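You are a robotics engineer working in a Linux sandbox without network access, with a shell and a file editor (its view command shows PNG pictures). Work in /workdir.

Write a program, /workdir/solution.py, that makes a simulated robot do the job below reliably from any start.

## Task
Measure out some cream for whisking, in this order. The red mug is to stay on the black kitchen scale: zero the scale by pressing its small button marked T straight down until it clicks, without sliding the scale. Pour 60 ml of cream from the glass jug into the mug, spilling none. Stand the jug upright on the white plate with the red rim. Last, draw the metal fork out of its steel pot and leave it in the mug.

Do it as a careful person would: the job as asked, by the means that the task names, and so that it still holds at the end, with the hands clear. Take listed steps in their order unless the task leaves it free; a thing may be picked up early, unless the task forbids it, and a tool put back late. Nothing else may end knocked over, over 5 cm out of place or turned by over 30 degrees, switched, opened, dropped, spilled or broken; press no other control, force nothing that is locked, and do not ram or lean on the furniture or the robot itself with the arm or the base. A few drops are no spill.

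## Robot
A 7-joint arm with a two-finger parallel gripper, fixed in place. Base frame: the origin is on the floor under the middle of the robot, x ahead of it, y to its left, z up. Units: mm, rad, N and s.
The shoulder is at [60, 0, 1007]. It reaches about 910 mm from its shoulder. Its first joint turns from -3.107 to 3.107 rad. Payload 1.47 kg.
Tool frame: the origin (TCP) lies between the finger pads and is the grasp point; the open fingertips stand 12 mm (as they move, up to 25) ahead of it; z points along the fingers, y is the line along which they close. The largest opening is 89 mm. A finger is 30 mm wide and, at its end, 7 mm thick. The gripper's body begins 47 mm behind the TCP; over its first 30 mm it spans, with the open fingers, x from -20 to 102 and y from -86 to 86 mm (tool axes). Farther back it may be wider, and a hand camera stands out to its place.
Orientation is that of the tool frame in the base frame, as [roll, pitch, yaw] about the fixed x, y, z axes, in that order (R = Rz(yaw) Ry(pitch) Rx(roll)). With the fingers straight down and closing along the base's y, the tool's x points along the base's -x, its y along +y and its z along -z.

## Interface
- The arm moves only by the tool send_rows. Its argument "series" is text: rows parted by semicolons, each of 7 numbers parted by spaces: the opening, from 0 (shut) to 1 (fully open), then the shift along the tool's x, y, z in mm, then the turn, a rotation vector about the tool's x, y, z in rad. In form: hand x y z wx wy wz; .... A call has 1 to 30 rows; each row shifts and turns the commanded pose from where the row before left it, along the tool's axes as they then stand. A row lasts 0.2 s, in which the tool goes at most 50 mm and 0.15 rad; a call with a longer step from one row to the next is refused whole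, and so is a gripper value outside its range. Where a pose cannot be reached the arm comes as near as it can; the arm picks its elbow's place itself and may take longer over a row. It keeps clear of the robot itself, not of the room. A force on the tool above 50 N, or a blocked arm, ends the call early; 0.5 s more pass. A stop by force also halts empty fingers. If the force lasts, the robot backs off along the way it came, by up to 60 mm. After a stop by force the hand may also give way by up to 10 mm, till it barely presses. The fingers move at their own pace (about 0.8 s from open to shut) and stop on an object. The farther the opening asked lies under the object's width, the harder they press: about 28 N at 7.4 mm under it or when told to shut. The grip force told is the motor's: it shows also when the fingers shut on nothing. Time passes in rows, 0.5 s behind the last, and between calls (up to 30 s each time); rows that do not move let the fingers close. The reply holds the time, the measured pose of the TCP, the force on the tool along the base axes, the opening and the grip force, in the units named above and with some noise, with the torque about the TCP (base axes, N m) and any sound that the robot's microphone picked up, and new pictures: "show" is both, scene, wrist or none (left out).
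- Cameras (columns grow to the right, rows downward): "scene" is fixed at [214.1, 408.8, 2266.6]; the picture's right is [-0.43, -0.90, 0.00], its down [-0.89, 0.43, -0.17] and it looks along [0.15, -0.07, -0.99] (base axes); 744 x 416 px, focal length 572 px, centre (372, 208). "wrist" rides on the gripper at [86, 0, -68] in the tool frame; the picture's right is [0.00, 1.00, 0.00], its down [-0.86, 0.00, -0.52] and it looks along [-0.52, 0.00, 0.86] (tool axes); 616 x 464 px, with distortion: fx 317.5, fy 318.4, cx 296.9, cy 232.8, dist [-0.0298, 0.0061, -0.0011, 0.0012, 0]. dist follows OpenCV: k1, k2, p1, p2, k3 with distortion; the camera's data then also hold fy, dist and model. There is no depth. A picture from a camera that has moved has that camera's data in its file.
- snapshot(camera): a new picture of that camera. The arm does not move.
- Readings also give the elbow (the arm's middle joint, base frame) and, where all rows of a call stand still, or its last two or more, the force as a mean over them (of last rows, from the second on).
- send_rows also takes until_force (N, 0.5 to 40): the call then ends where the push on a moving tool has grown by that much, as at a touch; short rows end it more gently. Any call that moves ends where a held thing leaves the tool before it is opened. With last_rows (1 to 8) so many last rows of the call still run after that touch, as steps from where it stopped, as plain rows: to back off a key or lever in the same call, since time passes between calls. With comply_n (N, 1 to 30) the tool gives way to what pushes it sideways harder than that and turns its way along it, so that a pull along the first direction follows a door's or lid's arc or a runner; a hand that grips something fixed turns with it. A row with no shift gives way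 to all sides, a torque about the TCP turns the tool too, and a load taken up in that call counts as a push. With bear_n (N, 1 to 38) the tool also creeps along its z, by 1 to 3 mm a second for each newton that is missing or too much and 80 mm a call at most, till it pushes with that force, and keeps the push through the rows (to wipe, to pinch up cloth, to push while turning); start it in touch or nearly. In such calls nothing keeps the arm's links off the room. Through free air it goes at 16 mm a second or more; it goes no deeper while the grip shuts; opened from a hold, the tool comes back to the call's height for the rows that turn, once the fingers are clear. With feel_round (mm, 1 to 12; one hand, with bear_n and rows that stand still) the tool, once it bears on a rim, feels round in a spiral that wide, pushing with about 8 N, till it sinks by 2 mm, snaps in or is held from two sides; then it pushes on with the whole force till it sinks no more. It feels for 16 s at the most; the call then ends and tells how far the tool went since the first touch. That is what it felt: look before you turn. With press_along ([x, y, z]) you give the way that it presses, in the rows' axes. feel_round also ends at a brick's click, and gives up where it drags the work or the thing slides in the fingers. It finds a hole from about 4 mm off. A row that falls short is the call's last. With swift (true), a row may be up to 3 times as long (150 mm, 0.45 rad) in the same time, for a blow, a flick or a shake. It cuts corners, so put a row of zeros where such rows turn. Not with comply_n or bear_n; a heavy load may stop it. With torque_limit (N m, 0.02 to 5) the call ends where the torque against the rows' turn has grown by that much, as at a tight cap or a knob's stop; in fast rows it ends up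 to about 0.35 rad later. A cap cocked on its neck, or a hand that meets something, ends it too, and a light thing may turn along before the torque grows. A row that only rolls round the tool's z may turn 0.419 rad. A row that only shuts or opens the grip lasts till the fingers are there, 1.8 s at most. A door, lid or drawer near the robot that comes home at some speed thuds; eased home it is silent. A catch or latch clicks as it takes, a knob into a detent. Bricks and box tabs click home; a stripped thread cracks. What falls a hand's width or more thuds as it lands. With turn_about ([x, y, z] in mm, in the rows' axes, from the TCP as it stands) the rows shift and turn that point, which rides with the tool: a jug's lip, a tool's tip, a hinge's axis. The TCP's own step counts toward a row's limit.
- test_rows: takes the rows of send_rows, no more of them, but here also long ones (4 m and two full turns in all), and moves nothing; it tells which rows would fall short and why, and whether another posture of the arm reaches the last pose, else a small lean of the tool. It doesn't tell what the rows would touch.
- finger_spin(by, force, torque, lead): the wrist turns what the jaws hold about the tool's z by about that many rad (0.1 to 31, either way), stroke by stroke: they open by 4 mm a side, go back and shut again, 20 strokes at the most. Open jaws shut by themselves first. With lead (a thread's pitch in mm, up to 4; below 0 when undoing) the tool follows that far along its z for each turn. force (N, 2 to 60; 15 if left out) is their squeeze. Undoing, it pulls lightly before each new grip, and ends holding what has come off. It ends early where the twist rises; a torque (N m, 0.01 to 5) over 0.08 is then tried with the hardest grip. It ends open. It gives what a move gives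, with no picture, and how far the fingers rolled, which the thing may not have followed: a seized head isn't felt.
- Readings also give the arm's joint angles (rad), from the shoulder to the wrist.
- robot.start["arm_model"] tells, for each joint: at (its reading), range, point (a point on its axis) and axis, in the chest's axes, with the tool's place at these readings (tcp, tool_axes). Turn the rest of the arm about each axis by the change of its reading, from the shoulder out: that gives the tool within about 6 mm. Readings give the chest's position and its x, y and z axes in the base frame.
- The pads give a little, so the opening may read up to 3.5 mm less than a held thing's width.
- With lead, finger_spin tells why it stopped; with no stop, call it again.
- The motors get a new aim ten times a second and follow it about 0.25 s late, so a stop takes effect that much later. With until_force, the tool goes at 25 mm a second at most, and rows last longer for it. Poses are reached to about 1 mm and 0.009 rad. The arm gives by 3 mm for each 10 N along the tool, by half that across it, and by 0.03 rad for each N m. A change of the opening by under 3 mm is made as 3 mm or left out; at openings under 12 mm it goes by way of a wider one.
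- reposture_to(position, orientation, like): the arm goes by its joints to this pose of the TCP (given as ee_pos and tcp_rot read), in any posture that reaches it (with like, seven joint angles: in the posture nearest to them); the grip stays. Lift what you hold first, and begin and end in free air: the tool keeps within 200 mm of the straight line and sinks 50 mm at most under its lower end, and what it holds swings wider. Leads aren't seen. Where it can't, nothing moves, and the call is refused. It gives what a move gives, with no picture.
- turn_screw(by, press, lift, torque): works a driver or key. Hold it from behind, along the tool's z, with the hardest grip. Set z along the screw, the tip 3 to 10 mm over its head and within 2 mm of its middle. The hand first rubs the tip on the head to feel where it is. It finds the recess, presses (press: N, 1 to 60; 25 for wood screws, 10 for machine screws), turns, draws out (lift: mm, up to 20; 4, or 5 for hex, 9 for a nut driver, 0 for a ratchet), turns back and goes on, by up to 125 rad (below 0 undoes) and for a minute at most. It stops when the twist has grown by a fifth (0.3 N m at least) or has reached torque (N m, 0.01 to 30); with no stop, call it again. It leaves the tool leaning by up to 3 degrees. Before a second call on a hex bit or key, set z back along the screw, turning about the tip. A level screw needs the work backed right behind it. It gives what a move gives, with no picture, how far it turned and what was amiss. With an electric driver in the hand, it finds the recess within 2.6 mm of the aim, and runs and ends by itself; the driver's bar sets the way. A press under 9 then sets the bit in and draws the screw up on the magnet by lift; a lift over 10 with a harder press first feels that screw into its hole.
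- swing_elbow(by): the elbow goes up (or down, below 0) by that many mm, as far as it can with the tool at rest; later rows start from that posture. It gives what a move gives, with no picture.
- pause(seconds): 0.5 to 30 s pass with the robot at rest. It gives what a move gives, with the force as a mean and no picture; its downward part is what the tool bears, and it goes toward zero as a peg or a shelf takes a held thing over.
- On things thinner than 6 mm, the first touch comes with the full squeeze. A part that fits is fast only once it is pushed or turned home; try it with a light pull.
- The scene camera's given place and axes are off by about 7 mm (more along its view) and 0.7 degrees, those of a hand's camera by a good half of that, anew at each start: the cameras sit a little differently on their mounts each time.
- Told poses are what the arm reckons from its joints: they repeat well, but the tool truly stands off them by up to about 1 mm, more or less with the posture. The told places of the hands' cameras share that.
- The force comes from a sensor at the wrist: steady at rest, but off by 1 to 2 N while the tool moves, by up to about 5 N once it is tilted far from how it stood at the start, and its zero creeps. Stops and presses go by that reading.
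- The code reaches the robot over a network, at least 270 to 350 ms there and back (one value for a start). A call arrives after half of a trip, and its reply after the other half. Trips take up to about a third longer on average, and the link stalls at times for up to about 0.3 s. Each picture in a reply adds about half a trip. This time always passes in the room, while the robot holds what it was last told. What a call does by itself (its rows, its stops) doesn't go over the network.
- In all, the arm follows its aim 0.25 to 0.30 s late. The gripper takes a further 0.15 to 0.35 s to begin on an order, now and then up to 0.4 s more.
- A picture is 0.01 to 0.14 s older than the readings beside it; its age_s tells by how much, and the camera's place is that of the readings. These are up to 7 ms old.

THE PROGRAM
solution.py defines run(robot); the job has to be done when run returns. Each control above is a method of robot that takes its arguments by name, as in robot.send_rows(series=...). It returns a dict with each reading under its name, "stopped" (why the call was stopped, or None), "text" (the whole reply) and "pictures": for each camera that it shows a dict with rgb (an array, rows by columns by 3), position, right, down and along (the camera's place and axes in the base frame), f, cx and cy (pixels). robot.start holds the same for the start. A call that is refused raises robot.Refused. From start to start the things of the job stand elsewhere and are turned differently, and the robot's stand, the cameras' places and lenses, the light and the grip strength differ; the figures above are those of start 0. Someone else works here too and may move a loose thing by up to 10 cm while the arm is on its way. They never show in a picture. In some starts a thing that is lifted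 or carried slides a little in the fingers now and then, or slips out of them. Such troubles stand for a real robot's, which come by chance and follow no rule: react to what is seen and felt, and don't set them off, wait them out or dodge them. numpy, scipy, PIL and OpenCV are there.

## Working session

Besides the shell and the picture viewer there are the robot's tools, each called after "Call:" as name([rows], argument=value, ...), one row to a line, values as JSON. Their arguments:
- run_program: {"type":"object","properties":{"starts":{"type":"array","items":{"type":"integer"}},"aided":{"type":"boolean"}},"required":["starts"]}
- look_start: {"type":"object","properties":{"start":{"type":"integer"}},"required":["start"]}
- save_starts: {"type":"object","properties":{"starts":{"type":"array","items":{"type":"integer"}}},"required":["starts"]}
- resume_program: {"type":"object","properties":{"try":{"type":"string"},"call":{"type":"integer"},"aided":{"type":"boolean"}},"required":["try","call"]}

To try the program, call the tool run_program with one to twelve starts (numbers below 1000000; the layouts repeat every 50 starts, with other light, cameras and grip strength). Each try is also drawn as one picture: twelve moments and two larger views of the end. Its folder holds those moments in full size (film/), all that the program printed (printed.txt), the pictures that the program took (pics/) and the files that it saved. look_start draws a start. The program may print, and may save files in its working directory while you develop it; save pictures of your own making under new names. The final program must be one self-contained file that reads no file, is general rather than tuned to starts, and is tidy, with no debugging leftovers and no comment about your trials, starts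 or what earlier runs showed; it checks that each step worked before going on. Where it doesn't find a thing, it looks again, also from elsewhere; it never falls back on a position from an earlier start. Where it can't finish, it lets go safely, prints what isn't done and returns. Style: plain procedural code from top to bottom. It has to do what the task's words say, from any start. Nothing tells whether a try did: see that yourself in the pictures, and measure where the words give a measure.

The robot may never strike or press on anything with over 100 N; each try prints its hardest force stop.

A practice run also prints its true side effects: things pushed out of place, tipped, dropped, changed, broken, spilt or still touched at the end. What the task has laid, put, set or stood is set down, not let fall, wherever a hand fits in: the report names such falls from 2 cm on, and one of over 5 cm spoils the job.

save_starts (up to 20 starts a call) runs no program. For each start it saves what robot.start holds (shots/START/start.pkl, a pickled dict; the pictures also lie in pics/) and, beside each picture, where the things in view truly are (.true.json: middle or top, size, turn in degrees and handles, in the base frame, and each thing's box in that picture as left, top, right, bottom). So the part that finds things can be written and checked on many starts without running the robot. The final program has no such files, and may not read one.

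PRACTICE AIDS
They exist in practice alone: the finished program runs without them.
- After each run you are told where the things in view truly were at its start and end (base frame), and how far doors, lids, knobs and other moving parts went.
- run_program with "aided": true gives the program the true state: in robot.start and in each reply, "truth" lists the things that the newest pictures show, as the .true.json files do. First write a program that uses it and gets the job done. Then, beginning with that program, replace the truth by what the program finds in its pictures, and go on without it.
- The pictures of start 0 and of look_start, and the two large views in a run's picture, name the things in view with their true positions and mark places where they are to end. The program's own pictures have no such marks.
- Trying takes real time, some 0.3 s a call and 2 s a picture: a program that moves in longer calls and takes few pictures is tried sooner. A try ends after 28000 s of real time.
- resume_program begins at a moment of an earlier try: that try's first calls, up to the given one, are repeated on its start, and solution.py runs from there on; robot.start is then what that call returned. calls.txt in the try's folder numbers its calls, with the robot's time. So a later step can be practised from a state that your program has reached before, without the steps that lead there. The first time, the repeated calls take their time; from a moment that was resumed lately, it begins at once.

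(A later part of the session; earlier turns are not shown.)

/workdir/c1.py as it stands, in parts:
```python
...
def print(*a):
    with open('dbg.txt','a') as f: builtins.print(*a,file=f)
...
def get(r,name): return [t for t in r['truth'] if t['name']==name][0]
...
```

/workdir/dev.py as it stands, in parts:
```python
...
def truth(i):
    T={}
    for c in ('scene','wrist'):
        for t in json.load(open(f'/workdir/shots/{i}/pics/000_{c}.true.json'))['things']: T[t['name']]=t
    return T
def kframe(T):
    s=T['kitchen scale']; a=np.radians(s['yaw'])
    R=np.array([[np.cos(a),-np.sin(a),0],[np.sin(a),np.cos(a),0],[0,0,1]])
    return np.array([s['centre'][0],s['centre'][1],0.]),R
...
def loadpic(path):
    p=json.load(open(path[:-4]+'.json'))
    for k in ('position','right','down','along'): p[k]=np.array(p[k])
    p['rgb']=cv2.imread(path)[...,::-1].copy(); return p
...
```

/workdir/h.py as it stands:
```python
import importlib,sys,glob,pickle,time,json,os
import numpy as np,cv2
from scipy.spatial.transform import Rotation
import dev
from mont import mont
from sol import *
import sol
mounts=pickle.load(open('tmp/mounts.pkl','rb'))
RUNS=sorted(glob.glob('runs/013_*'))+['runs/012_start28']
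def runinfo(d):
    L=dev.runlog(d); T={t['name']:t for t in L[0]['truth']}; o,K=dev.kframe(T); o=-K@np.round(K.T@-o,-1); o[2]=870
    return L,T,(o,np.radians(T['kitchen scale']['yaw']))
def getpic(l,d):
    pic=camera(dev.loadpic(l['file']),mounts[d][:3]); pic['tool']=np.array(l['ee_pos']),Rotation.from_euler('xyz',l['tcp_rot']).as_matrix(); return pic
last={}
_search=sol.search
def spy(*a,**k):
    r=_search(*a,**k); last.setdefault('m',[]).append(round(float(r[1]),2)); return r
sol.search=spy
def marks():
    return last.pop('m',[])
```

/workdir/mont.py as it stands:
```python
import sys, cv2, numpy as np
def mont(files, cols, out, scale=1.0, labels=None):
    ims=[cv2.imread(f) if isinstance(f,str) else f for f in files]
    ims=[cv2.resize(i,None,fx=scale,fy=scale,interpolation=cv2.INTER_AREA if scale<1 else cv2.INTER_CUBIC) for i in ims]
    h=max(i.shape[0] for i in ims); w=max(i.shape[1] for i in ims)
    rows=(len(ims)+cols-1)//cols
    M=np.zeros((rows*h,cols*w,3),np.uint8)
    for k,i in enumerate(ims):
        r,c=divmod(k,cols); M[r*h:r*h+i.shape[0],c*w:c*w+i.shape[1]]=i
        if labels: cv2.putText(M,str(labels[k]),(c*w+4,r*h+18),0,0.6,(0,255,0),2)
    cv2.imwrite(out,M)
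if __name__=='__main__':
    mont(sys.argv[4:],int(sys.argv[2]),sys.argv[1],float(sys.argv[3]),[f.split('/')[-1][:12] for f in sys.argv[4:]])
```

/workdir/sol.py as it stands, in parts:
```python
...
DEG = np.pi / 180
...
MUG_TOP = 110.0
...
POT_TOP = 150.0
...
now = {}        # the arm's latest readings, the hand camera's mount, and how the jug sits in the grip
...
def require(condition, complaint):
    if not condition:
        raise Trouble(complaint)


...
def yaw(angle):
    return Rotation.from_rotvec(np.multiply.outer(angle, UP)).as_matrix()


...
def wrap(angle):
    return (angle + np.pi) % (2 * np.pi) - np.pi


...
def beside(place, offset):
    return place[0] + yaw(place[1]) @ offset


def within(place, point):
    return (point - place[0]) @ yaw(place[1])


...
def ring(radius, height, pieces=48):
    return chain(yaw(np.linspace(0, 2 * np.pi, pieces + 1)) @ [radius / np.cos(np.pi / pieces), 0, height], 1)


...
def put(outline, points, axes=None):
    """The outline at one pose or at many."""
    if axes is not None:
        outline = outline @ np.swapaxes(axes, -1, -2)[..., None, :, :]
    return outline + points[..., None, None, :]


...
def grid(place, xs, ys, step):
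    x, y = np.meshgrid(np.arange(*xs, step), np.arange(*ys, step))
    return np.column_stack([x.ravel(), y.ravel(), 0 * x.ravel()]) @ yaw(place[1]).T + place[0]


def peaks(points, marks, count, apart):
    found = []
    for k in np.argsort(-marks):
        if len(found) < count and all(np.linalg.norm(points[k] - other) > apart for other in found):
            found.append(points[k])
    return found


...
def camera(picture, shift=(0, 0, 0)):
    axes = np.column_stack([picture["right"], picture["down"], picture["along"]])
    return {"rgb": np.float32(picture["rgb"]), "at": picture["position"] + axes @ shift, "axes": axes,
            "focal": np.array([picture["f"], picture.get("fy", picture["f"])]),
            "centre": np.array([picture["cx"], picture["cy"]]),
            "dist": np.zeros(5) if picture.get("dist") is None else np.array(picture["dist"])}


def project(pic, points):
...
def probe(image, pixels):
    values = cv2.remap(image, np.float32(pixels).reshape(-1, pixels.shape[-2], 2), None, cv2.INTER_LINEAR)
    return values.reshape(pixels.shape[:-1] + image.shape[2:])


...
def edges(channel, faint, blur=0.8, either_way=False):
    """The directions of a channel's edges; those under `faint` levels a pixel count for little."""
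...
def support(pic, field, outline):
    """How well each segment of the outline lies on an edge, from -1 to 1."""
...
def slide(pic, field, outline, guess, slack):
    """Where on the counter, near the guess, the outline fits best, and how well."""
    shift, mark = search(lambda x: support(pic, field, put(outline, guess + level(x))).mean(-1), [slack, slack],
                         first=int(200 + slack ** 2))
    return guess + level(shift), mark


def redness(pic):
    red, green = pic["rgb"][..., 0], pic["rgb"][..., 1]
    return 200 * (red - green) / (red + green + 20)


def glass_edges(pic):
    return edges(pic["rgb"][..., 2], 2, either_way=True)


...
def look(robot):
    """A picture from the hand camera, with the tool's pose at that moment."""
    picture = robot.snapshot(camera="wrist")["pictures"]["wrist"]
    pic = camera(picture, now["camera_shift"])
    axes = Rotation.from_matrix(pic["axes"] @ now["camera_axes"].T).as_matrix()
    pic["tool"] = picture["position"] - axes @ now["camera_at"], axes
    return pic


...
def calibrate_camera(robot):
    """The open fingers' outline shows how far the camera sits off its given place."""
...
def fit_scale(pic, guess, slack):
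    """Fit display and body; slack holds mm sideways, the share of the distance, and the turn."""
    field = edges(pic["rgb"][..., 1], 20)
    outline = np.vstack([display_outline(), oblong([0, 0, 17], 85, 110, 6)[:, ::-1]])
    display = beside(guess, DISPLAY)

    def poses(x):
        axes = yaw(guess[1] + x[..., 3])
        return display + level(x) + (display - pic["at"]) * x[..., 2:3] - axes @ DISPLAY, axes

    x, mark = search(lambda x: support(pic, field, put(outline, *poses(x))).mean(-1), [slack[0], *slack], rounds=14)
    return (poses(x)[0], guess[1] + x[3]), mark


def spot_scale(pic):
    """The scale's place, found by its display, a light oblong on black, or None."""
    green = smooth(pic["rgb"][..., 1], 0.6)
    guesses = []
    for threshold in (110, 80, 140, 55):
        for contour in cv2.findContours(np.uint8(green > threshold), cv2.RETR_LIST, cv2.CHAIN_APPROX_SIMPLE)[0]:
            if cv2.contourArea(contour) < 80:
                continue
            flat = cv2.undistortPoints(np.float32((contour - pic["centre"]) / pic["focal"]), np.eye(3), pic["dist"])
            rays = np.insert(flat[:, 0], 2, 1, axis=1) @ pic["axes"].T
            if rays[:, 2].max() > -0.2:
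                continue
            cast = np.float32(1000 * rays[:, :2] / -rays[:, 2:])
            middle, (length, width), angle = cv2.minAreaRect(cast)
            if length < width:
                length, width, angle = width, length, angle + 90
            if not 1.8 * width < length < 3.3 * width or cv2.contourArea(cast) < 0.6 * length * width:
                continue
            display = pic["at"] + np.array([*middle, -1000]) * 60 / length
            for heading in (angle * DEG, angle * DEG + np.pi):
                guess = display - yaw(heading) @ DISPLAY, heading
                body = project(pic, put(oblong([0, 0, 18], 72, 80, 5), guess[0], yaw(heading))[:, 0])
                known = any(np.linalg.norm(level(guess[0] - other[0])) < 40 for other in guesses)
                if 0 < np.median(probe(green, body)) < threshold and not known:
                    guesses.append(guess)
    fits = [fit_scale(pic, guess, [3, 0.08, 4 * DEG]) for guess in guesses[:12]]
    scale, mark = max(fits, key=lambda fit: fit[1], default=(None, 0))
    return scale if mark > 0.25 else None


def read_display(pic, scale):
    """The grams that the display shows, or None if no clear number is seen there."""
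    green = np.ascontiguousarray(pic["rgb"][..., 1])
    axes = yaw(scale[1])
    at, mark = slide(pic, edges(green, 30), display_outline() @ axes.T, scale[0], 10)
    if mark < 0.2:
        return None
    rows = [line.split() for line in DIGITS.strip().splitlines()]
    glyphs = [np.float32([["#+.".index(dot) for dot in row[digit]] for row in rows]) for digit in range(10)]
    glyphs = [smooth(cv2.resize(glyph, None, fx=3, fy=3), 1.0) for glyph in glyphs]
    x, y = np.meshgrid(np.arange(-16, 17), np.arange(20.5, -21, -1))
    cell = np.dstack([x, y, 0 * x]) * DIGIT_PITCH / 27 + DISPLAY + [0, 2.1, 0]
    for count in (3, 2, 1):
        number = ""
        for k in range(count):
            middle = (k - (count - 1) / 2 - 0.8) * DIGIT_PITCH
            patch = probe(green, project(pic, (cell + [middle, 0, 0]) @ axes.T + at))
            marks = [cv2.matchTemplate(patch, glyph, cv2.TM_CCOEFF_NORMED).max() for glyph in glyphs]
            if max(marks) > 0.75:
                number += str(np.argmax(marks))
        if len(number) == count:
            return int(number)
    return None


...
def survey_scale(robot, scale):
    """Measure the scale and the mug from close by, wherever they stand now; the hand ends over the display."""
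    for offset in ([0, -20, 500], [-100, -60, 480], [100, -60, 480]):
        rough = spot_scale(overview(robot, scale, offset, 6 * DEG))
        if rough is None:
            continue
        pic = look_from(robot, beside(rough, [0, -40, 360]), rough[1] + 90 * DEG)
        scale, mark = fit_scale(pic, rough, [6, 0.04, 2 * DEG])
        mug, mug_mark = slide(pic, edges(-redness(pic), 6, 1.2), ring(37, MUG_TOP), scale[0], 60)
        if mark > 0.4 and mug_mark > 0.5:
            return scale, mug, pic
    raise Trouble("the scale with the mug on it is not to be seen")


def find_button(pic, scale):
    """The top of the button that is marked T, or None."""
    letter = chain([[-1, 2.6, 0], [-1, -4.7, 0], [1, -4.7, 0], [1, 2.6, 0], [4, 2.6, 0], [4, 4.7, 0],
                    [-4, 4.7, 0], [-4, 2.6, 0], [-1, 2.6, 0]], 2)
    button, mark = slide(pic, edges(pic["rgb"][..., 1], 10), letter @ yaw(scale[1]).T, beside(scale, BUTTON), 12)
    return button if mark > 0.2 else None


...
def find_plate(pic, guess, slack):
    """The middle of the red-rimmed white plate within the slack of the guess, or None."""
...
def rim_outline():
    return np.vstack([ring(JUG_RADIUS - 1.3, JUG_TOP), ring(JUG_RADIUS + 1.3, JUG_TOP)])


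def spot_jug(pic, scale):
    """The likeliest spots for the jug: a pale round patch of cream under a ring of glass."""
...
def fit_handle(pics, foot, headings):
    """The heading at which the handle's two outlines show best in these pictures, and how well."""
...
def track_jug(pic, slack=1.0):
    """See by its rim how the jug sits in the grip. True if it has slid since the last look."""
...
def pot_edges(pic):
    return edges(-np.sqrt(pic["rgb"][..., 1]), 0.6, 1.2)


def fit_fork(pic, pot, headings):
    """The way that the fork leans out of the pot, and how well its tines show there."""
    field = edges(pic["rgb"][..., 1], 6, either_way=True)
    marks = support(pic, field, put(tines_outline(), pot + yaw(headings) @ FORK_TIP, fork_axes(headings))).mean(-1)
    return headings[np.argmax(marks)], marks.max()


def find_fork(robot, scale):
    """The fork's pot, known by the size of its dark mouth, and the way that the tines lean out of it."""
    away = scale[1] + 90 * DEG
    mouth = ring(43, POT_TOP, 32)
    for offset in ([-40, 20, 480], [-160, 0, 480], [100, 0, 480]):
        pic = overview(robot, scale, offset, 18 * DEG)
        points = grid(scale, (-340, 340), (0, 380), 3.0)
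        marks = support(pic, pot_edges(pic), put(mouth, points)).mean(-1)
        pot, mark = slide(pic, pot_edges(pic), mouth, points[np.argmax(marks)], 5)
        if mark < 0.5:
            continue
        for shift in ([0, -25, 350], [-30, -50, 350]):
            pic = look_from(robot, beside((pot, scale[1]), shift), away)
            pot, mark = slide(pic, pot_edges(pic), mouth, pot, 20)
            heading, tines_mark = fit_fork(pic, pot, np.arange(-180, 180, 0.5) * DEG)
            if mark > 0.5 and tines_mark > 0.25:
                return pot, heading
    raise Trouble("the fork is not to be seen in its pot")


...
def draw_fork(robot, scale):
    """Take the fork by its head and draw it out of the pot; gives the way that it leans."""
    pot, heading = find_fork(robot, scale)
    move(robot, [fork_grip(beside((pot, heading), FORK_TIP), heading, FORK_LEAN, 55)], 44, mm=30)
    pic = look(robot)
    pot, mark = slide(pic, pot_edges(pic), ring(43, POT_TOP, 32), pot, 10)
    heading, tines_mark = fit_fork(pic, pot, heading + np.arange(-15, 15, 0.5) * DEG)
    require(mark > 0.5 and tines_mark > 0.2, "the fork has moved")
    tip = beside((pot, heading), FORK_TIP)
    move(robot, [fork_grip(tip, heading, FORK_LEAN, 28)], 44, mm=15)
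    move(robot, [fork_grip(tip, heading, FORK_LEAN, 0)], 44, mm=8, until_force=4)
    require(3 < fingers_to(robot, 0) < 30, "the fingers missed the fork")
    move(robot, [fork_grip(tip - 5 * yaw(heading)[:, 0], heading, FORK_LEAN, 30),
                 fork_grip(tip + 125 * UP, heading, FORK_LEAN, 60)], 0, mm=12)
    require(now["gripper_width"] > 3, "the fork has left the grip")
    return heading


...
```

```bash
cd /workdir && sed -i 's/return scale if mark > 0.25 else None/return scale if mark > 0.5 else None/; s/for guess in guesses\[:12\]\]/for guess in guesses[:24]]/' sol.py && cat > t2.py <<'EOF'
from h import *
# calibration + scale/mug/button/display
for d in RUNS:
    L,T,sc=runinfo(d); print(d[-7:], [l['label'] for l in L][:3] if 'label' in L[0] else L[0].keys())
    break
print(L[0].keys()); print([ (t['name']) for t in L[0]['truth']])
print(mounts)
EOF
python t2.py; cat c1.py | head -80
```

```text
start53 ['over', 'display', 'jug_right']
dict_keys(['label', 'truth', 'ee_pos', 'tcp_rot', 'width', 'file'])
['kitchen scale tare button', 'cream jug', 'mug', 'dessert plate', 'fork', 'kitchen scale', 'wooden spoon', 'wooden spatula', 'copper saucepan', 'utensil pot']
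{'runs/013_start53': array([-1.8074074 ,  1.49891939, -2.25214669, -0.00271751,  0.00253301,
       -0.00368601]), 'runs/013_start54': array([ 5.62458048e-01,  3.58110283e+00,  3.57586426e+00,  1.25381343e-04,
       -8.05066841e-04,  6.36466934e-04]), 'runs/013_start55': array([-1.03092127e+00,  1.52678424e+00, -1.97726441e+00, -4.44905922e-03,
        7.33078757e-04,  5.56738699e-03]), 'runs/013_start63': array([ 1.39426605e+00,  1.83994323e+00,  1.11886651e-01,  8.05309159e-03,
        6.46803760e-05, -1.76700744e-03]), 'runs/013_start65': array([-3.13294416e-02,  9.29862334e-01, -1.76803539e+00,  4.55666198e-03,
        1.50778467e-03,  2.56439440e-03]), 'runs/013_start66': array([-0.9640403 , -0.23297013, -0.82106245,  0.00630374,  0.00510971,
        0.00666646]), 'runs/013_start74': array([-2.25303404e-01,  3.40025254e+00,  4.20695780e+00, -6.24713344e-03,
        1.55931014e-03, -8.61656408e-03]), 'runs/013_start75': array([ 4.19444204e+00,  1.78168954e+00, -3.69302153e+00,  2.25143268e-03,
        3.74785136e-03, -1.62058140e-03]), 'runs/012_start28': array([ 1.13511101e+00, -1.36084710e+00,  4.14006222e+00, -4.44702072e-03,
       -1.39282419e-03, -3.59989969e-03])}
import numpy as np, json
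from scipy.spatial.transform import Rotation as Rot
UP=np.array([0,0,1.]); DEG=np.pi/180
CAM_AT=np.array([86,0,-68.])
now={}; log=[]
import builtins
def print(*a):
    with open('dbg.txt','a') as f: builtins.print(*a,file=f)
def about(axis,a): return Rot.from_rotvec(np.asarray(axis,float)*a).as_matrix()
def yaw(a): return about(UP,a)
def pitch(a): return about([0,1,0],a)
def wrap(a): return (a+np.pi)%(2*np.pi)-np.pi
def hand(h,t): return yaw(h)@pitch(-t)@np.diag([1.,-1,-1])
def tool(): return np.array(now['ee_pos'],float),Rot.from_euler('xyz',now['tcp_rot']).as_matrix()
def natural(p): return np.arctan2(p[1],p[0]-60)
def rec(r,label):
    if r.get('pictures'): log.append(dict(label=label,truth=r.get('truth'),ee_pos=list(now['ee_pos']),tcp_rot=list(now['tcp_rot']),width=now['gripper_width']))
def move(robot,way,opening,mm=48,rad=0.14,rest=0,label=None,**kw):
    p0,R0=tool(); rows=[]
    for p1,R1 in way:
        w=Rot.from_matrix(R0.T@R1).as_rotvec()
        n=int(max(1,np.ceil(np.linalg.norm(p1-p0)/mm),np.ceil(np.linalg.norm(w)/rad)))
        for k in range(n):
            rows.append([*(R0@Rot.from_rotvec(w*k/n).as_matrix()).T@(p1-p0)/n,*w/n])
        p0,R0=p1,R1
    rows+=[[0]*6]*rest
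    while rows:
        k=dict(kw)
        if label and len(rows)<=30: k['show']='wrist'
        r=robot.send_rows(series='; '.join('%.3f %.2f %.2f %.2f %.5f %.5f %.5f'%(opening/89,*x) for x in rows[:30]),**k); rows=rows[30:]
        now.update(r)
        if r['stopped']: print('STOPPED',r['stopped'][:90]); break
    p,R=tool(); rec(r,label)
    if not r['stopped'] and np.linalg.norm(p-p0)>15: print('SHORT',r['text']); raise RuntimeError('short')
    print(label,'t=%.1f e %.1f %.3f'%(r['time_s'],np.linalg.norm(p-p0),np.linalg.norm(Rot.from_matrix(R@R0.T).as_rotvec())),'F',r['force'],r['wrist_torque'],'w',r['gripper_width'],r['gripper_force'],'q',np.round(r['joint angles'],1),r.get('heard',''),[(t['centre'],t['yaw'],t['tilt']) for t in r.get('truth',[]) if t['name']=='cream jug'] if label else '')
    return r
def eye(e,h,t=31*DEG):
    R=hand(h,t); return e-R@CAM_AT,R
def repost(robot,p,R):
    r=robot.reposture_to(position=p.tolist(),orientation=Rot.from_matrix(R).as_euler('xyz').tolist(),like=[natural(p),-0.55,0,1.95,0,1.1,0]); now.update(r)
    print('reposture t=%.1f'%r['time_s'],np.round(r['joint angles'],1),r['stopped'])
def snap(robot,label):
    r=robot.snapshot(camera='wrist'); rec(r,label); return r
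def get(r,name): return [t for t in r['truth'] if t['name']==name][0]
def jug_of(r):
    j=get(r,'cream jug'); a=np.radians(j['yaw'])+np.pi; c=np.array(j['centre'])+yaw(a)@[23.5,0,0]; c[2]=870
    return c,wrap(a)
def reachable(p,R): return np.linalg.norm(p-290*R[:,2]-[60,0,1007])<690
def plan_pinch(c,c2,a,want):
    n=natural(c)
    for t in np.arange(0,35,5)*DEG:
        for da in (want,want/2,want/4):
            for h in n-da/2+np.array([0,20,-20,40,-40,60,-60])*DEG:
                for side in (1,-1):
                    off=yaw(h)@[0,45*side,135]; R=hand(h,t)
                    if np.cos(h+side*np.pi/2-a)>-0.5 and all(reachable(c+(c2-c)*k+yaw(da*k)@off+[0,0,45],yaw(da*k)@R) for k in (0,.25,.5,.75,1)):
                        print('pinch',np.degrees([t,da,want,h-n]).round(),side); return da,off,R
POUR=False
def run(robot):
    try: job(robot)
    except RuntimeError as e: print(e)
    finally: json.dump(log,open('log.json','w'))
def job(robot):
    now.update(robot.start)
    T={t['name']:t for t in robot.start['truth']}
    s=T['kitchen scale']; ka=np.radians(s['yaw']); o=np.array([*s['centre'][:2],870.]); K=yaw(ka); hv=ka+90*DEG
    P=lambda *a:o+K@np.array(a,float)
    h=natural(o); p,R=eye(o+yaw(h)@[-20,0,500],h,37*DEG)
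    move(robot,[(p,tool()[1])],89); repost(robot,p,R); r=snap(robot,'over')
    move(robot,[eye(P(20,-60,270),hv)],89,rest=1,label='display')
    c,a=jug_of(r)
    move(robot,[eye(P(-20,-60,340),hv),eye(c+K@[120,-30,340],hv)],89,rest=1,label='jug_right')
    move(robot,[eye(c+K@[0,-130,320],hv)],89,rest=1,label='jug_front')
    r=move(robot,[eye(c+K@[0,0,340],hv)],89,rest=1,label='jug_top')
    phi=55*DEG; g=np.array([-77.5,0,100.]); G=hand(0,phi)
    def hold(c,J,back=0): return c+J@(g-G[:,2]*back),J@G
    for attempt in range(3):
        c,a=jug_of(r); u,v,_=K.T@(c-o)
        c2=P(np.clip(u,-205,205),-35,0); a2=ka+62*DEG; da=wrap(a2-a)
        if abs(da)<25*DEG and -90<v<100: break
```

```bash
cd /workdir && cat > t2.py <<'EOF'
from h import *
# calibration + scale/mug/button/display
for d in RUNS:
    L,T,sc=runinfo(d)
    l=L[0]; pic=getpic(l,d); raw=camera(dev.loadpic(l['file'])); raw['tool']=pic['tool']
    sol.look=lambda robot: raw
    now.update(gripper_width=l['width'],camera_shift=np.zeros(3))
    try: calibrate_camera(None)
    except Trouble as e: print(e)
    print(d[-7:],l['label'],'cal',(now['camera_shift']-mounts[d][:3]).round(1),marks(),end=' ')
    r=spot_scale(pic); print('spot',None if r is None else ((r[0]-sc[0]).round(1),round(wrap(r[1]-sc[1])/DEG,1)),max(marks()),'rd',read_display(pic,sc),marks())
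    l=L[1]; pic=getpic(l,d)
    s,m=fit_scale(pic,r,[6,0.04,2*DEG]); marks()
    mug,mm=slide(pic, edges(-redness(pic), 6, 1.2), ring(37, MUG_TOP), s[0], 60)
    b=find_button(pic,s); tb=T['kitchen scale tare button']
    print('   ',l['label'],(s[0]-sc[0]).round(1),round(wrap(s[1]-sc[1])/DEG,1),round(m,2),'mug',within(sc,mug).round(1),round(mm,2),'btn',None if b is None else within(sc,b).round(1),within(sc,np.array(tb['centre'])).round(1),marks()[-1],'rd',read_display(pic,s),marks())
EOF
python t2.py
```

```text
start53 over cal [0.6 0.3 0.2] [0.83] spot (array([ 1.3,  2. , -1.4]), np.float64(-0.3)) 0.77 rd 300 [0.73]
    display [1.5 0.7 0. ] -0.3 0.74 mug [ 0.5 20.6  0. ] 0.8 btn [ 55.1 -84.5  21. ] [ 55. -86.  19.] 0.75 rd 300 [0.8]
start54 over cal [-0.  -0.   0.1] [0.81] spot (array([ 1. , -0.5, -3.5]), np.float64(-0.3)) 0.72 rd 300 [0.67]
    display [ 0.7 -0.4 -2.1] 0.1 0.7 mug [ 0.5 19.9 -2.1] 0.71 btn [ 55.8 -85.5  18.9] [ 54.8 -86.3  19. ] 0.74 rd 300 [0.72]
start55 over cal [-0.4  0.4 -0.1] [0.84] spot (array([ 1.6,  1.2, -2.5]), np.float64(-0.1)) 0.75 rd 300 [0.72]
    display [ 0.3  1.2 -1.8] 0.3 0.69 mug [-0.9 20.  -1.8] 0.87 btn [ 54.8 -84.   19.2] [ 55.3 -85.8  19. ] 0.72 rd 300 [0.76]
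start63 over cal [ 0.1 -0.9  0. ] [0.88] spot (array([-2.6, -3.5, -4.5]), np.float64(-0.1)) 0.78 rd 300 [0.71]
    display [-1.3 -1.2 -3. ] -0.1 0.75 mug [-0.5 18.7 -3. ] 0.85 btn [ 55.1 -87.4  18. ] [ 54.8 -85.8  19. ] 0.74 rd 300 [0.76]
start65 over cal [ 0.  -0.4  0.2] [0.89] spot (array([-2.1, -0.1, -3.3]), np.float64(0.1)) 0.78 rd 300 [0.74]
    display [-1.3  0.5 -3.2] 0.2 0.73 mug [-0.5 19.1 -3.2] 0.84 btn [ 54.9 -86.6  17.8] [ 55. -86.  19.] 0.73 rd 300 [0.77]
start66 over cal [ 0.2 -0.8 -0. ] [0.82] spot (array([-3.2, -0.8, -3.2]), np.float64(0.3)) 0.76 rd 300 [0.71]
    display [-2.  -0.3 -2.4] 0.4 0.7 mug [-1.2 18.6 -2.4] 0.85 btn [ 54.5 -86.9  18.6] [ 55.5 -86.   19. ] 0.72 rd 300 [0.75]
start74 over cal [ 0.4  0.5 -0.5] [0.81] spot (array([ 2.6,  1.1, -3. ]), np.float64(-0.5)) 0.73 rd None [0.66]
    display [ 2.2  0.4 -1.5] -0.3 0.7 mug [-0.3 21.  -1.5] 0.65 btn [ 54.  -84.1  19.5] [ 55. -86.  19.] 0.74 rd 300 [0.72]
start75 over cal [ 0.3 -0.1 -0.2] [0.85] spot (array([-2.2,  0.4, -4.6]), np.float64(-0.0)) 0.77 rd 300 [0.75]
    display [-1.7  0.3 -3.9] 0.0 0.74 mug [-1.2 19.1 -3.9] 0.84 btn [ 53.8 -86.8  17.1] [ 54.8 -86.3  19. ] 0.7 rd 300 [0.77]
start28 over cal [-0.   0.2  0. ] [0.85] spot (array([ 2.1,  0.2, -2.7]), np.float64(-0.6)) 0.77 rd 300 [0.77]
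    display [ 1.8  0.6 -2.3] -0.2 0.72 mug [ 0.4 20.7 -2.3] 0.75 btn [ 55.4 -84.2  18.7] [ 54.8 -86.3  19. ] 0.75 rd 300 [0.79]
```

```bash
cd /workdir && sed -i 's/oblong(\[0, 0, 17\], 85, 110, 6)/oblong([0, 0, 17], 84.5, 109.3, 6)/' sol.py && cat > t3.py <<'EOF'
from h import *
d='runs/012_start28'; L,T,sc=runinfo(d)
t0=time.time()
print([(l['label'],read_display(getpic(l,d),sc),marks()[0]) for l in L]); print((time.time()-t0)/len(L))
for d in ('runs/009_start22','runs/009_start35'):
    i=int(d[-2:]); T=dev.truth(i); o,K=dev.kframe(T); o=-K@np.round(K.T@-o,-1); o[2]=870; sc=(o,np.radians(T['kitchen scale']['yaw']))
    print([(f[-13:-10],read_display(camera(dev.loadpic(f)),sc),marks()[0]) for f in sorted(glob.glob(d+'/pics/*_wrist.png'))])
EOF
python t3.py
```

```text
[('over', 300, 0.77), ('display', 300, 0.78), ('jug_right', 300, 0.75), ('jug_front', 300, 0.76), ('jug_top', None, 0.18), ('hover', 0, 0.42), ('held_top', None, 0.0), ('turned', None, 0.13), ('jug_top', 300, 0.77), ('pre', 300, 0.74), ('pre2', 300, 0.73), ('at', 300, 0.65), ('held', 300, 0.65), ('lifted', 300, 0.76), ('near', 300, 0.73), ('pour40', 300, 0.7), ('pour46.0', 300, 0.69), ('pour50.0', 300, 0.71), ('pour53.0', 300, 0.74), ('pour55.0', 300, 0.74), ('pour56.0', 300, 0.72), ('pour56.5', 300, 0.71), ('pour57.0', 300, 0.69), ('pour57.5', 300, 0.72), ('pour58.0', 301, 0.72), ('pour58.5', 303, 0.71), ('pour59.0', 308, 0.74), ('pour59.5', 314, 0.7), ('pour60.0', 320, 0.7), ('pour60.5', 325, 0.7), ('pour61.0', 332, 0.71), ('pour61.5', 338, 0.71), ('pour62.0', 344, 0.7), ('pour62.5', 350, 0.72), ('pour63.0', 356, 0.67), ('pour63.5', 362, 0.7), ('pour64.0', 369, 0.7), ('pour64.5', 374, 0.7), ('pour65.0', 379, 0.69), ('pour65.5', 387, 0.69), ('pour66.0', 393, 0.71), ('pour66.5', 398, 0.7), ('pour67.0',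 403, 0.72), ('pour67.5', 410, 0.69), ('pour68.0', 416, 0.68), ('pour68.5', 422, 0.69), ('pour69.0', 427, 0.69), ('pour69.5', 433, 0.69), ('after', 434, 0.72), ('plate0', None, 0.04), ('plate1', None, 0.0), ('plate2', None, 0.0), ('plate3', None, 0.0), ('plate4', None, 0.03), ('over2', 434, 0.76), ('pot_front', None, 0.0), ('pot_top', None, 0.0), ('fork_pre', None, 0.01), ('fork_pre2', None, 0.0)]
0.21067544161263158
[('000', 300, 0.72), ('004', 300, 0.71), ('005', 300, 0.69), ('012', 0, 0.54), ('013', 0, 0.68), ('016', None, 0.0), ('017', None, 0.0), ('019', None, 0.0), ('020', 0, 0.4), ('022', 0, 0.49), ('023', 0, 0.47), ('025', 0, 0.51), ('026', 0, 0.49), ('027', None, 0.54), ('029', None, 0.55), ('030', None, 0.49), ('031', None, 0.42), ('033', None, 0.37), ('034', None, 0.38), ('035', 10, 0.37), ('036', 23, 0.38), ('038', 27, 0.4), ('039', 30, 0.39), ('040', 47, 0.35), ('041', 52, 0.34), ('042', 56, 0.35), ('043', 73, 0.32), ('045', 78, 0.32), ('046', 81, 0.33), ('047', 98, 0.31), ('048', None, 0.39), ('051', None, 0.07), ('053', None, 0.0), ('054', None, 0.0), ('057', None, 0.03), ('058', 103, 0.7), ('060', None, 0.0), ('061', None, 0.0), ('063', None, 0.0), ('064', None, 0.05), ('066', None, 0.0), ('067', None, 0.0), ('069', None, 0.0), ('070', None, 0.05), ('071', 103, 0.74), ('073', 0, 0.49), ('074', 5, 0.41), ('076', None, 0.62), ('077', 156, 0.73), ('078', 156, 0.72)]
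[('000', 300, 0.74), ('004', 300, 0.74), ('005', 300, 0.77), ('012', None, 0.18), ('013', 0, 0.63), ('016', None, 0.0), ('017', None, 0.0), ('019', None, 0.3), ('020', None, 0.39), ('022', 0, 0.45), ('023', 0, 0.53), ('025', 0, 0.55), ('026', 0, 0.54), ('027', None, 0.55), ('029', None, 0.59), ('030', None, 0.58), ('031', None, 0.56), ('033', None, 0.41), ('034', None, 0.44), ('035', None, 0.42), ('036', 3, 0.41), ('037', 6, 0.41), ('039', 7, 0.42), ('040', 18, 0.35), ('041', 21, 0.36), ('042', 23, 0.37), ('043', 38, 0.36), ('045', 42, 0.36), ('046', 46, 0.37), ('047', 62, 0.39), ('048', None, 0.4), ('051', None, 0.0), ('053', None, 0.0), ('054', None, 0.0), ('057', None, 0.0), ('059', 67, 0.74), ('060', None, 0.0), ('062', None, 0.0), ('063', None, 0.0), ('064', None, 0.01), ('066', None, 0.0), ('067', None, 0.0), ('069', None, 0.0), ('070', None, 0.05), ('071', 67, 0.72), ('073', 67, 0.45), ('074', 192, 0.42), ('076', None, 0.59), ('077', 120, 0.76), ('078', 120, 0.72)]
```

```bash
cd /workdir && cat > t4.py <<'EOF'
from h import *
for d in RUNS:
    L,T,sc=runinfo(d); pl=np.array(T['dessert plate']['centre'],float); pl[2]=870
    for l in L:
        if l['label'] in('over','over2') or l['label'].startswith('plate'):
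            pic=getpic(l,d); t0=time.time()
            p=find_plate(pic,beside(sc,[200,0,0]),260) if l['label'][0]=='o' else find_plate(pic,pl+[30,-40,0],130)
            print(d[-7:],l['label'],None if p is None else (p-pl).round(1),marks(),round(time.time()-t0,2),project(pic,pl).round())
EOF
python t4.py
```

```text
start53 over [-0.2  1.6  0. ] [0.39] 0.69 [447. 283.]
start53 over2 [-0.5  1.   0. ] [0.38] 0.47 [443. 298.]
start54 over [0.7 0.4 0. ] [0.4] 0.43 [468. 268.]
start54 over2 [0.4 0.2 0. ] [0.4] 0.44 [469. 267.]
start55 over [2. 4. 0.] [0.38] 0.35 [470. 267.]
start55 over2 [2.6 4.1 0. ] [0.4] 0.3 [469. 248.]
start63 over [-3.1 -2.4  0. ] [0.42] 0.34 [454. 241.]
start65 over [-1.5  1.5  0. ] [0.44] 0.37 [462. 177.]
start65 over2 [-1.2  1.7  0. ] [0.44] 0.37 [459. 174.]
start66 over [-2.2  1.9  0. ] [0.36] 0.28 [471. 294.]
start66 over2 [-2.5  1.6  0. ] [0.36] 0.34 [473. 292.]
start74 over [1.1 1.5 0. ] [0.44] 0.38 [473. 182.]
start74 over2 [1.2 1.4 0. ] [0.45] 0.45 [470. 177.]
start75 over [-2.8  2.   0. ] [0.44] 0.48 [440. 170.]
start75 over2 [-2.8  1.9  0. ] [0.44] 0.5 [439. 170.]
start28 over [0.2 0.6 0. ] [0.38] 0.48 [445. 326.]
start28 plate0 [ 1.2 -2.3  0. ] [0.17] 0.18 [296. 183.]
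start28 plate1 [ 1.8 -1.4  0. ] [0.37] 0.19 [296. 251.]
start28 plate2 [ 0.1 -0.5  0. ] [0.42] 0.17 [295. 257.]
start28 plate3 [ 0.2 -0.4  0. ] [0.44] 0.18 [296. 250.]
start28 plate4 [ 0.2 -0.7  0. ] [0.43] 0.18 [296. 228.]
start28 over2 [0.4 0.5 0. ] [0.34] 0.49 [446. 325.]
```

```bash
cd /workdir && cat > t5.py <<'EOF'
from h import *
def jt(l):
    j=[t for t in l['truth'] if t['name']=='cream jug']
    if not j: return None
    j=j[0]; a=np.radians(j['yaw'])+np.pi; c=np.array(j['centre'])+yaw(a)@[22.5,0,0]; c[2]=870; return c,wrap(a)
for d in RUNS:
    L,T,sc=runinfo(d); print(d[-7:],end=' '); pics=[]
    for l in L:
        J=jt(l); lab=l['label']
        if J is None: continue
        pic=getpic(l,d)
        if lab=='over':
            t0=time.time(); s=spot_jug(pic,sc); print('spot',[round(np.linalg.norm(p-J[0])) for p in s],end=' ')
        if lab in('jug_right','jug_front','jug_top'): pics.append(pic)
        if lab=='jug_top':
            foot,m=slide(pic,glass_edges(pic),rim_outline(),J[0]+[20,-20,0],40)
            white = probe(pic["rgb"][..., 1].copy(), project(pic, foot + ring(15, 60, 8)[:, 0]))
            h,hm=fit_handle(pics,foot,np.arange(-180,180)*DEG if len(pics)>1 else J[1]+np.arange(-25,26)*DEG); pics=[]
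            print('| top',(foot-J[0])[:2].round(1),round(m,2),'w%.2f'%(np.median(white)/np.median(pic['rgb'][...,1])),round(wrap(h-J[1])/DEG),round(hm,2),end=' ')
        if lab in('pre','pre2'):
            foot,m=slide(pic,glass_edges(pic),rim_outline(),J[0]+[5,-5,0],20)
            h,hm=fit_handle([pic],foot,J[1]+np.arange(-25,26)*DEG)
            print('|',lab,(foot-J[0])[:2].round(1),round(m,2),round(wrap(h-J[1])/DEG),round(hm,2),end=' ')
    print()
d='runs/012_start28'; L,T,sc=runinfo(d); marks()
now.update(slip=np.zeros(4),gripper_width=11)
for l in L:
    if l['label'] in ('held','lifted','near','after') or l['label'][:4] in('pour','plat'):
        t0=time.time(); r=track_jug(getpic(l,d),0.4 if l['label'][:4]=='pour' else 1); print(l['label'],r and (now['slip']/[1,1,1,DEG]).round(1),marks(),end='; ')
print(time.time()-t0)
EOF
python t5.py
```

```text
start53 spot [8, 431] | top [-0.4  1.8] 0.74 w1.69 1 0.39 | top [-1.   1.7] 0.65 w1.59 5 0.24 | pre [0.9 2. ] 0.54 0 0.49 | pre2 [-0.2  0.8] 0.48 0 0.56 
start54 spot [4, 461] | top [0.7 0.9] 0.71 w1.61 -1 0.31 | top [0.4 0.5] 0.61 w1.66 2 0.28 | pre [0.  0.1] 0.57 0 0.51 | pre2 [ 0.4 -0.2] 0.57 0 0.55 
start55 spot [2, 474] | top [1.1 1.4] 0.69 w1.64 -1 0.29 | top [0.8 2.8] 0.68 w1.63 2 0.41 | pre [1.6 1.4] 0.53 1 0.47 | pre2 [0.7 1.5] 0.48 1 0.67 
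start63 spot [440, 149] 
start65 spot [337, 493] | top [0.9 0.1] 0.75 w1.64 2 0.37 | top [0.1 0.2] 0.67 w1.51 2 0.59 | pre [-1.   0.5] 0.68 0 0.55 | pre2 [-0.6  0.8] 0.67 1 0.59 
start66 spot [378, 453] | top [-0.6  0.3] 0.71 w1.67 0 0.35 | top [-1.  -0.5] 0.65 w1.46 1 0.37 | pre [-1.3 -0. ] 0.71 -1 0.56 | pre2 [-1.8  0.5] 0.6 1 0.58 
start74 spot [8, 382] | top [0.7 0.3] 0.71 w1.67 0 0.33 | top [2.2 1. ] 0.64 w1.51 -1 0.39 | pre [ 2.8 -3.1] 0.53 0 0.42 | pre2 [ 0.4 -2.7] 0.48 -1 0.5 
start75 spot [4, 433] | top [-0.3  1.2] 0.68 w1.66 0 0.38 | top [-0.   0.7] 0.68 w1.61 1 0.54 | pre [-0.6 -0.6] 0.58 0 0.56 | pre2 [-0.4 -0.3] 0.58 0 0.55 
start28 spot [20, 479] | top [1.7 0.8] 0.73 w1.69 -1 0.25 | top [1.2 1.7] 0.66 w1.57 1 0.25 | pre [1.8 0.2] 0.62 -1 0.54 | pre2 [1.3 0.3] 0.54 0 0.62 
held False [0.63]; lifted False [0.67]; near False [0.63]; pour40 False [0.64]; pour46.0 [ 2.3 -1.   0.1 -1. ] [0.64]; pour50.0 False [0.62]; pour53.0 False [0.65]; pour55.0 False [0.63]; pour56.0 False [0.61]; pour56.5 False [0.6]; pour57.0 False [0.62]; pour57.5 False [0.52]; pour58.0 False [0.58]; pour58.5 False [0.54]; pour59.0 False [0.56]; pour59.5 False [0.6]; pour60.0 False [0.55]; pour60.5 False [0.58]; pour61.0 False [0.57]; pour61.5 False [0.59]; pour62.0 False [0.55]; pour62.5 False [0.59]; pour63.0 False [0.54]; pour63.5 False [0.54]; pour64.0 False [0.56]; pour64.5 False [0.55]; pour65.0 False [0.54]; pour65.5 False [0.53]; pour66.0 [ 1.4 -2.1  2.2 -0.1] [0.54]; pour66.5 False [0.58]; pour67.0 False [0.49]; pour67.5 False [0.53]; pour68.0 False [0.53]; pour68.5 False [0.53]; pour69.0 False [0.53]; pour69.5 False [0.5]; after False [0.65]; plate0 False [0.54]; plate1 False [0.51]; plate2 False [0.51]; plate3 False [0.52]; Traceback (most recent call last):
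  File "/workdir/t5.py", line 29, in <module>
    t0=time.time(); r=track_jug(getpic(l,d),0.4 if l['label'][:4]=='pour' else 1); print(l['label'],r and (now['slip']/[1,1,1,DEG]).round(1),marks(),end='; ')
                      ~~~~~~~~~^^^^^^^^^^^^^^^^^^^^^^^^^^^^^^^^^^^^^^^^^^^^^^^^^^
  File "/workdir/sol.py", line 598, in track_jug
    return track_jug(pic, slack * 3)
  File "/workdir/sol.py", line 599, in track_jug
    require(fit > 0.25, "the jug's rim is not to be seen in the grip")
    ~~~~~~~^^^^^^^^^^^^^^^^^^^^^^^^^^^^^^^^^^^^^^^^^^^^^^^^^^^^^^^^^^^
  File "/workdir/sol.py", line 63, in require
    raise Trouble(complaint)
sol.Trouble: the jug's rim is not to be seen in the grip
```

```bash
cd /workdir && cat > t6.py <<'EOF'
from h import *
mouth=ring(43,POT_TOP,32)
for d in RUNS:
    L,T,sc=runinfo(d); print(d[-7:],end=' ')
    for l in L:
        lab=l['label']; TT={t['name']:t for t in l['truth']}
        if lab not in('over2','pot_front','pot_top','fork_pre','fork_pre2'): continue
        pic=getpic(l,d); tp=beside(sc,[-91,260,0])
        if lab=='over2':
            f=TT.get('fork'); 
            points=grid(sc,(-340,340),(0,380),3.0); m=support(pic,pot_edges(pic),put(mouth,points)).mean(-1)
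            pk=peaks(points,m,3,30)
            print('ov',[(within(sc,p)[:2].round().tolist(),round(slide(pic,pot_edges(pic),mouth,p,5)[1],2)) for p in pk],end='\n      ')
            continue
        pot,m=slide(pic,pot_edges(pic),mouth,tp,20)
        h,tm=fit_fork(pic,pot,np.arange(-180,180,0.5)*DEG)
        print('|',lab,within(sc,pot)[:2].round(1),round(m,2),round(wrap(h-sc[1])/DEG,1),round(tm,2),end=' ')
    print()
print(TT['fork'])
EOF
python t6.py
```

```text
start53 ov [([-91.0, 264.0], np.float64(0.65)), ([32.0, 252.0], np.float64(0.3)), ([-262.0, 285.0], np.float64(0.26))]
      | pot_front [-91.2 262.6] 0.56 -57.5 0.48 | pot_top [-91.  261.7] 0.67 -55.0 0.74 | fork_pre [-90.9 261.4] 0.66 -55.0 0.61 | fork_pre2 [-91.5 261.5] 0.53 -54.5 0.71 
start54 ov [([-88.0, 258.0], np.float64(0.65)), ([29.0, 252.0], np.float64(0.35)), ([-259.0, 279.0], np.float64(0.26))]
      | pot_front [-89.4 260.3] 0.73 -56.0 0.54 | pot_top [-88.9 260.7] 0.82 -55.0 0.68 | fork_pre [-89.3 260.7] 0.79 -54.5 0.58 | fork_pre2 [-89.6 260.9] 0.74 -55.0 0.73 
start55 ov [([-91.0, 261.0], np.float64(0.65)), ([32.0, 252.0], np.float64(0.31)), ([-58.0, 186.0], np.float64(0.26))]
      | pot_front [-90.3 261.6] 0.61 -56.5 0.53 | pot_top [-90.3 261.2] 0.71 -54.5 0.7 | fork_pre [-91.1 260.6] 0.71 -54.5 0.63 | fork_pre2 [-91.1 260.6] 0.69 -54.5 0.68 
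start63 
start65 ov [([-91.0, 255.0], np.float64(0.81)), ([26.0, 249.0], np.float64(0.37)), ([-262.0, 273.0], np.float64(0.27))]
      | pot_front [-90.1 259. ] 0.73 -55.5 0.59 | pot_top [-90.  259.3] 0.8 -54.5 0.78 | fork_pre [-89.6 258.7] 0.8 -54.5 0.69 | fork_pre2 [-89.5 259.9] 0.74 -54.5 0.73 
start66 ov [([-94.0, 255.0], np.float64(0.82)), ([23.0, 249.0], np.float64(0.37)), ([-265.0, 270.0], np.float64(0.27))]
      | pot_front [-91.7 258.9] 0.74 -55.0 0.6 | pot_top [-91.7 258.9] 0.81 -54.0 0.74 | fork_pre [-90.  258.3] 0.79 -54.0 0.68 | fork_pre2 [-89.8 259.3] 0.74 -54.0 0.74 
start74 ov [([-91.0, 264.0], np.float64(0.62)), ([38.0, 255.0], np.float64(0.39)), ([-262.0, 279.0], np.float64(0.27))]
      | pot_front [-90.4 260.7] 0.75 -57.0 0.47 | pot_top [-90.8 262.2] 0.83 -55.5 0.67 | fork_pre [-92.1 261.4] 0.8 -55.0 0.57 | fork_pre2 [-92.2 261.6] 0.77 -55.0 0.67 
start75 ov [([-91.0, 258.0], np.float64(0.81)), ([35.0, 249.0], np.float64(0.38)), ([-262.0, 273.0], np.float64(0.26))]
      | pot_front [-91.  258.5] 0.76 -55.5 0.53 | pot_top [-90.7 259.4] 0.81 -54.5 0.7 | fork_pre [-90.3 258.9] 0.82 -54.5 0.68 | fork_pre2 [-90.2 259.2] 0.8 -54.5 0.76 
start28 ov [([-88.0, 261.0], np.float64(0.64)), ([38.0, 252.0], np.float64(0.29)), ([-259.0, 279.0], np.float64(0.26))]
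      | pot_front [-89.3 261.3] 0.64 -56.5 0.58 | pot_top [-89.2 261.6] 0.76 -55.0 0.75 | fork_pre [-90.4 261.2] 0.77 -55.0 0.74 | fork_pre2 [-90.3 261.1] 0.73 -55.0 0.75 
{'name': 'fork', 'centre': [551.0, 613.0, 964.0], 'size': [195.0, 24.0, 6.0], 'yaw': -101.0, 'tilt': 118, 'foot_top_z': [877.0, 1052.0]}
```

```bash
cd /workdir && python - <<'EOF'
s=open('sol.py').read()
s=s.replace("    if mark < 0.2:\n        return None\n    rows","    if mark < 0.5:\n        return None\n    rows")
s=s.replace("        if mark < 0.5:\n            continue\n        for shift","        if mark < 0.45:\n            continue\n        for shift")
s=s.replace("if mark > 0.5 and tines_mark > 0.25","if mark > 0.42 and tines_mark > 0.25")
s=s.replace("require(mark > 0.5 and tines_mark > 0.2,","require(mark > 0.4 and tines_mark > 0.2,")
s=s.replace("if mark > 0.4 and mug_mark > 0.5","if mark > 0.5 and mug_mark > 0.4")
open('sol.py','w').write(s)
EOF
cat > dbg.py <<'EOF'


# ======== development logging
import functools, time as _time, traceback as _tb
_depth=[0]; _marks=[]; _npic=[0]
def _log(*a):
    with open('dbg.txt','a') as f: print(*a,file=f)
def _s(x):
    if isinstance(x,dict): return 'pic'
    if isinstance(x,np.ndarray): return str(np.round(x,1).tolist()) if x.size<=4 else 'M'
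    if isinstance(x,(tuple,list)): return '('+','.join(_s(y) for y in x[:4])+')'
    if isinstance(x,(float,np.floating)): return '%.3f'%x
    return str(x)
def _wrap(name):
    fn=globals()[name]
    @functools.wraps(fn)
    def w(*a,**k):
        _depth[0]+=1; t0=_time.process_time(); n0=len(_marks)
        try:
            r=fn(*a,**k); out=_s(r); return r
        except BaseException as e:
            out='!! %s %s'%(type(e).__name__,e)
            if not isinstance(e,Trouble): out+=_tb.format_exc()
            raise
        finally:
            _depth[0]-=1; m=_marks[n0:]; del _marks[n0:]
            if name=='spot_scale': m=sorted(m)[-2:]
            if name=='track_jug': out+=' slip '+_s(now['slip']/[1,1,1,DEG])
            _log(' '*_depth[0]+'%s t%.0f p%d ->'%(name,now['time_s'],_npic[0]),out,m or '','cpu%.1f'%(_time.process_time()-t0) if _time.process_time()-t0>0.5 else '')
    globals()[name]=w
for _n in '''calibrate_camera spot_scale read_display find_scale survey_scale find_button zero_scale find_plate spot_jug fit_handle find_jug turn_jug track_jug face_handle lift_jug take_jug carry_over set_jug_down dose pour_cream stand_jug_on_plate fit_fork find_fork draw_fork put_fork_in_mug let_go_safely'''.split():
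    if _n in globals(): _wrap(_n)
_search=search
def search(*a,**k):
    r=_search(*a,**k); _marks.append(round(float(r[1]),2)); return r
class _Robot:
    def __init__(s,r): s.r=r; s.start=r.start; s.Refused=r.Refused; s.n=0
    def __getattr__(s,name):
        def call(**k):
            try: r=getattr(s.r,name)(**k)
            except s.Refused as e: _log(' '*_depth[0]+'# REFUSED',name,e); raise
            s.n+=1
            if r.get('pictures'): _npic[0]+=1
            if name!='snapshot':
                with open('calls_dbg.txt','a') as f: print(s.n,name,r['time_s'],r['ee_pos'],r['force'],r['wrist_torque'],r['gripper_width'],r['gripper_force'],np.round(r['joint angles'],1),r.get('heard'),r['stopped'],file=f)
                if r['stopped'] or r.get('heard'): _log(' '*_depth[0]+'# call',s.n,r['ee_pos'],r['force'],r.get('heard') or '',(r['stopped'] or '')[:70])
                if 'short' in r['text']: _log(' '*_depth[0]+'# SHORT',s.n,r['text'][:300].replace('\n',' | '))
            return r
        return call
_run=run
def run(robot): _run(_Robot(robot))
EOF
cat > mk.sh <<'EOF'
#!/bin/bash
cd /workdir; cat sol.py dbg.py > solution.py; python -c "import solution" && echo built
EOF
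chmod +x mk.sh; ./mk.sh
```

```text
built
```

Call:
run_program(starts=[1,2])

```text
start 1: the program ran to its end; ended at 590 s after 372 calls; force stops 0; side effects: none; picture: runs/014_start1/film.png
truly, at the start (base frame, mm): kitchen scale tare button middle [409.0, 204.0, 889.0], slid to -0.0 (shut 0.0, open 2.0); cream jug middle [207.0, 372.0, 935.0], turned 6.0 degrees; mug middle [458.0, 330.0, 934.0], turned 45.0 degrees; dessert plate middle [674.0, 225.0, 882.0], turned -134.0 degrees; fork middle [551.0, 543.0, 964.0], turned -101.0 degrees; kitchen scale middle [431.0, 304.0, 879.0], turned -45.0 degrees
truly, at the end (base frame, mm): kitchen scale tare button middle [409.0, 204.0, 889.0], slid to -0.0 (shut 0.0, open 2.0); cream jug middle [655.0, 223.0, 943.0], turned -176.0 degrees; mug middle [458.0, 330.0, 934.0], turned 45.0 degrees; dessert plate middle [674.0, 225.0, 882.0], turned -134.0 degrees; fork middle [440.0, 152.0, 882.0], turned -122.0 degrees; kitchen scale middle [431.0, 304.0, 879.0], turned -45.0 degrees; wooden spoon middle [633.0, 442.0, 1028.0], turned 120.0 degrees; wooden spatula middle [638.0, 482.0, 1029.0], turned 65.0 degrees; copper saucepan middle [580.0, 650.0, 1422.0], turned -135.0 degrees; utensil pot middle [552.0, 551.0, 945.0], turned -45.0 degrees; utensil pot middle [622.0, 452.0, 955.0], turned -45.0 degrees; copper saucepan middle [410.0, 820.0, 1520.0], turned -135.0 degrees
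truly, parts that move: kitchen scale tare button slides from 0 (shut) to 2 (open) mm: -0 at the start, -0 to 1.4 on the way, -0 at the end; dishwasher program dial turns from 0 (shut) to 240 (open) degrees: 0 at the start, 0 to 0 on the way, 0 at the end
Poured 60 g of cream.
While trying to stand the jug on the plate: the plate is not to be seen past the jug.
While trying to put the fork in the mug: the scale does not bear the fork.
While trying to put the fork in the mug: the fork is not to be seen in its pot.
While trying to put the fork in the mug: the fork is not to be seen in its pot.
While trying to put the fork in the mug: a pose is out of reach.
While trying to put the fork in the mug: the fork is not to be seen in its pot.
While trying to put the fork in the mug: the fork is not to be seen in its pot.
Not done: put the fork in the mug.

start 2: the program ran to its end; ended at 364 s after 239 calls; force stops 0; side effects: none; picture: runs/014_start2/film.png
truly, at the start (base frame, mm): kitchen scale tare button middle [374.0, 240.0, 889.0], slid to -0.0 (shut 0.0, open 2.0); cream jug middle [192.0, 456.0, 935.0], turned 145.0 degrees; mug middle [422.0, 365.0, 934.0], turned 45.0 degrees; dessert plate middle [644.0, 204.0, 882.0], turned -27.0 degrees; fork middle [516.0, 578.0, 964.0], turned -101.0 degrees; kitchen scale middle [396.0, 339.0, 879.0], turned -45.0 degrees; wooden spoon middle [597.0, 478.0, 1028.0], turned -16.0 degrees; wooden spatula middle [603.0, 518.0, 1029.0], turned 65.0 degrees; utensil pot middle [516.0, 587.0, 945.0], turned -45.0 degrees
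truly, at the end (base frame, mm): kitchen scale tare button middle [374.0, 240.0, 889.0], slid to -0.0 (shut 0.0, open 2.0); cream jug middle [621.0, 210.0, 943.0], turned 175.0 degrees; mug middle [422.0, 365.0, 934.0], turned 45.0 degrees; dessert plate middle [644.0, 204.0, 882.0], turned -27.0 degrees; fork middle [404.0, 323.0, 973.0], turned -99.0 degrees; kitchen scale middle [396.0, 339.0, 879.0], turned -45.0 degrees; wooden spoon middle [597.0, 478.0, 1028.0], turned 120.0 degrees; wooden spatula middle [603.0, 518.0, 1029.0], turned 65.0 degrees; utensil pot middle [587.0, 488.0, 955.0], turned -45.0 degrees
truly, parts that move: kitchen scale tare button slides from 0 (shut) to 2 (open) mm: -0 at the start, -0 to 1.4 on the way, -0 at the end
Poured 61 g of cream.
While trying to stand the jug on the plate: the plate is not to be seen past the jug.
All done.
```

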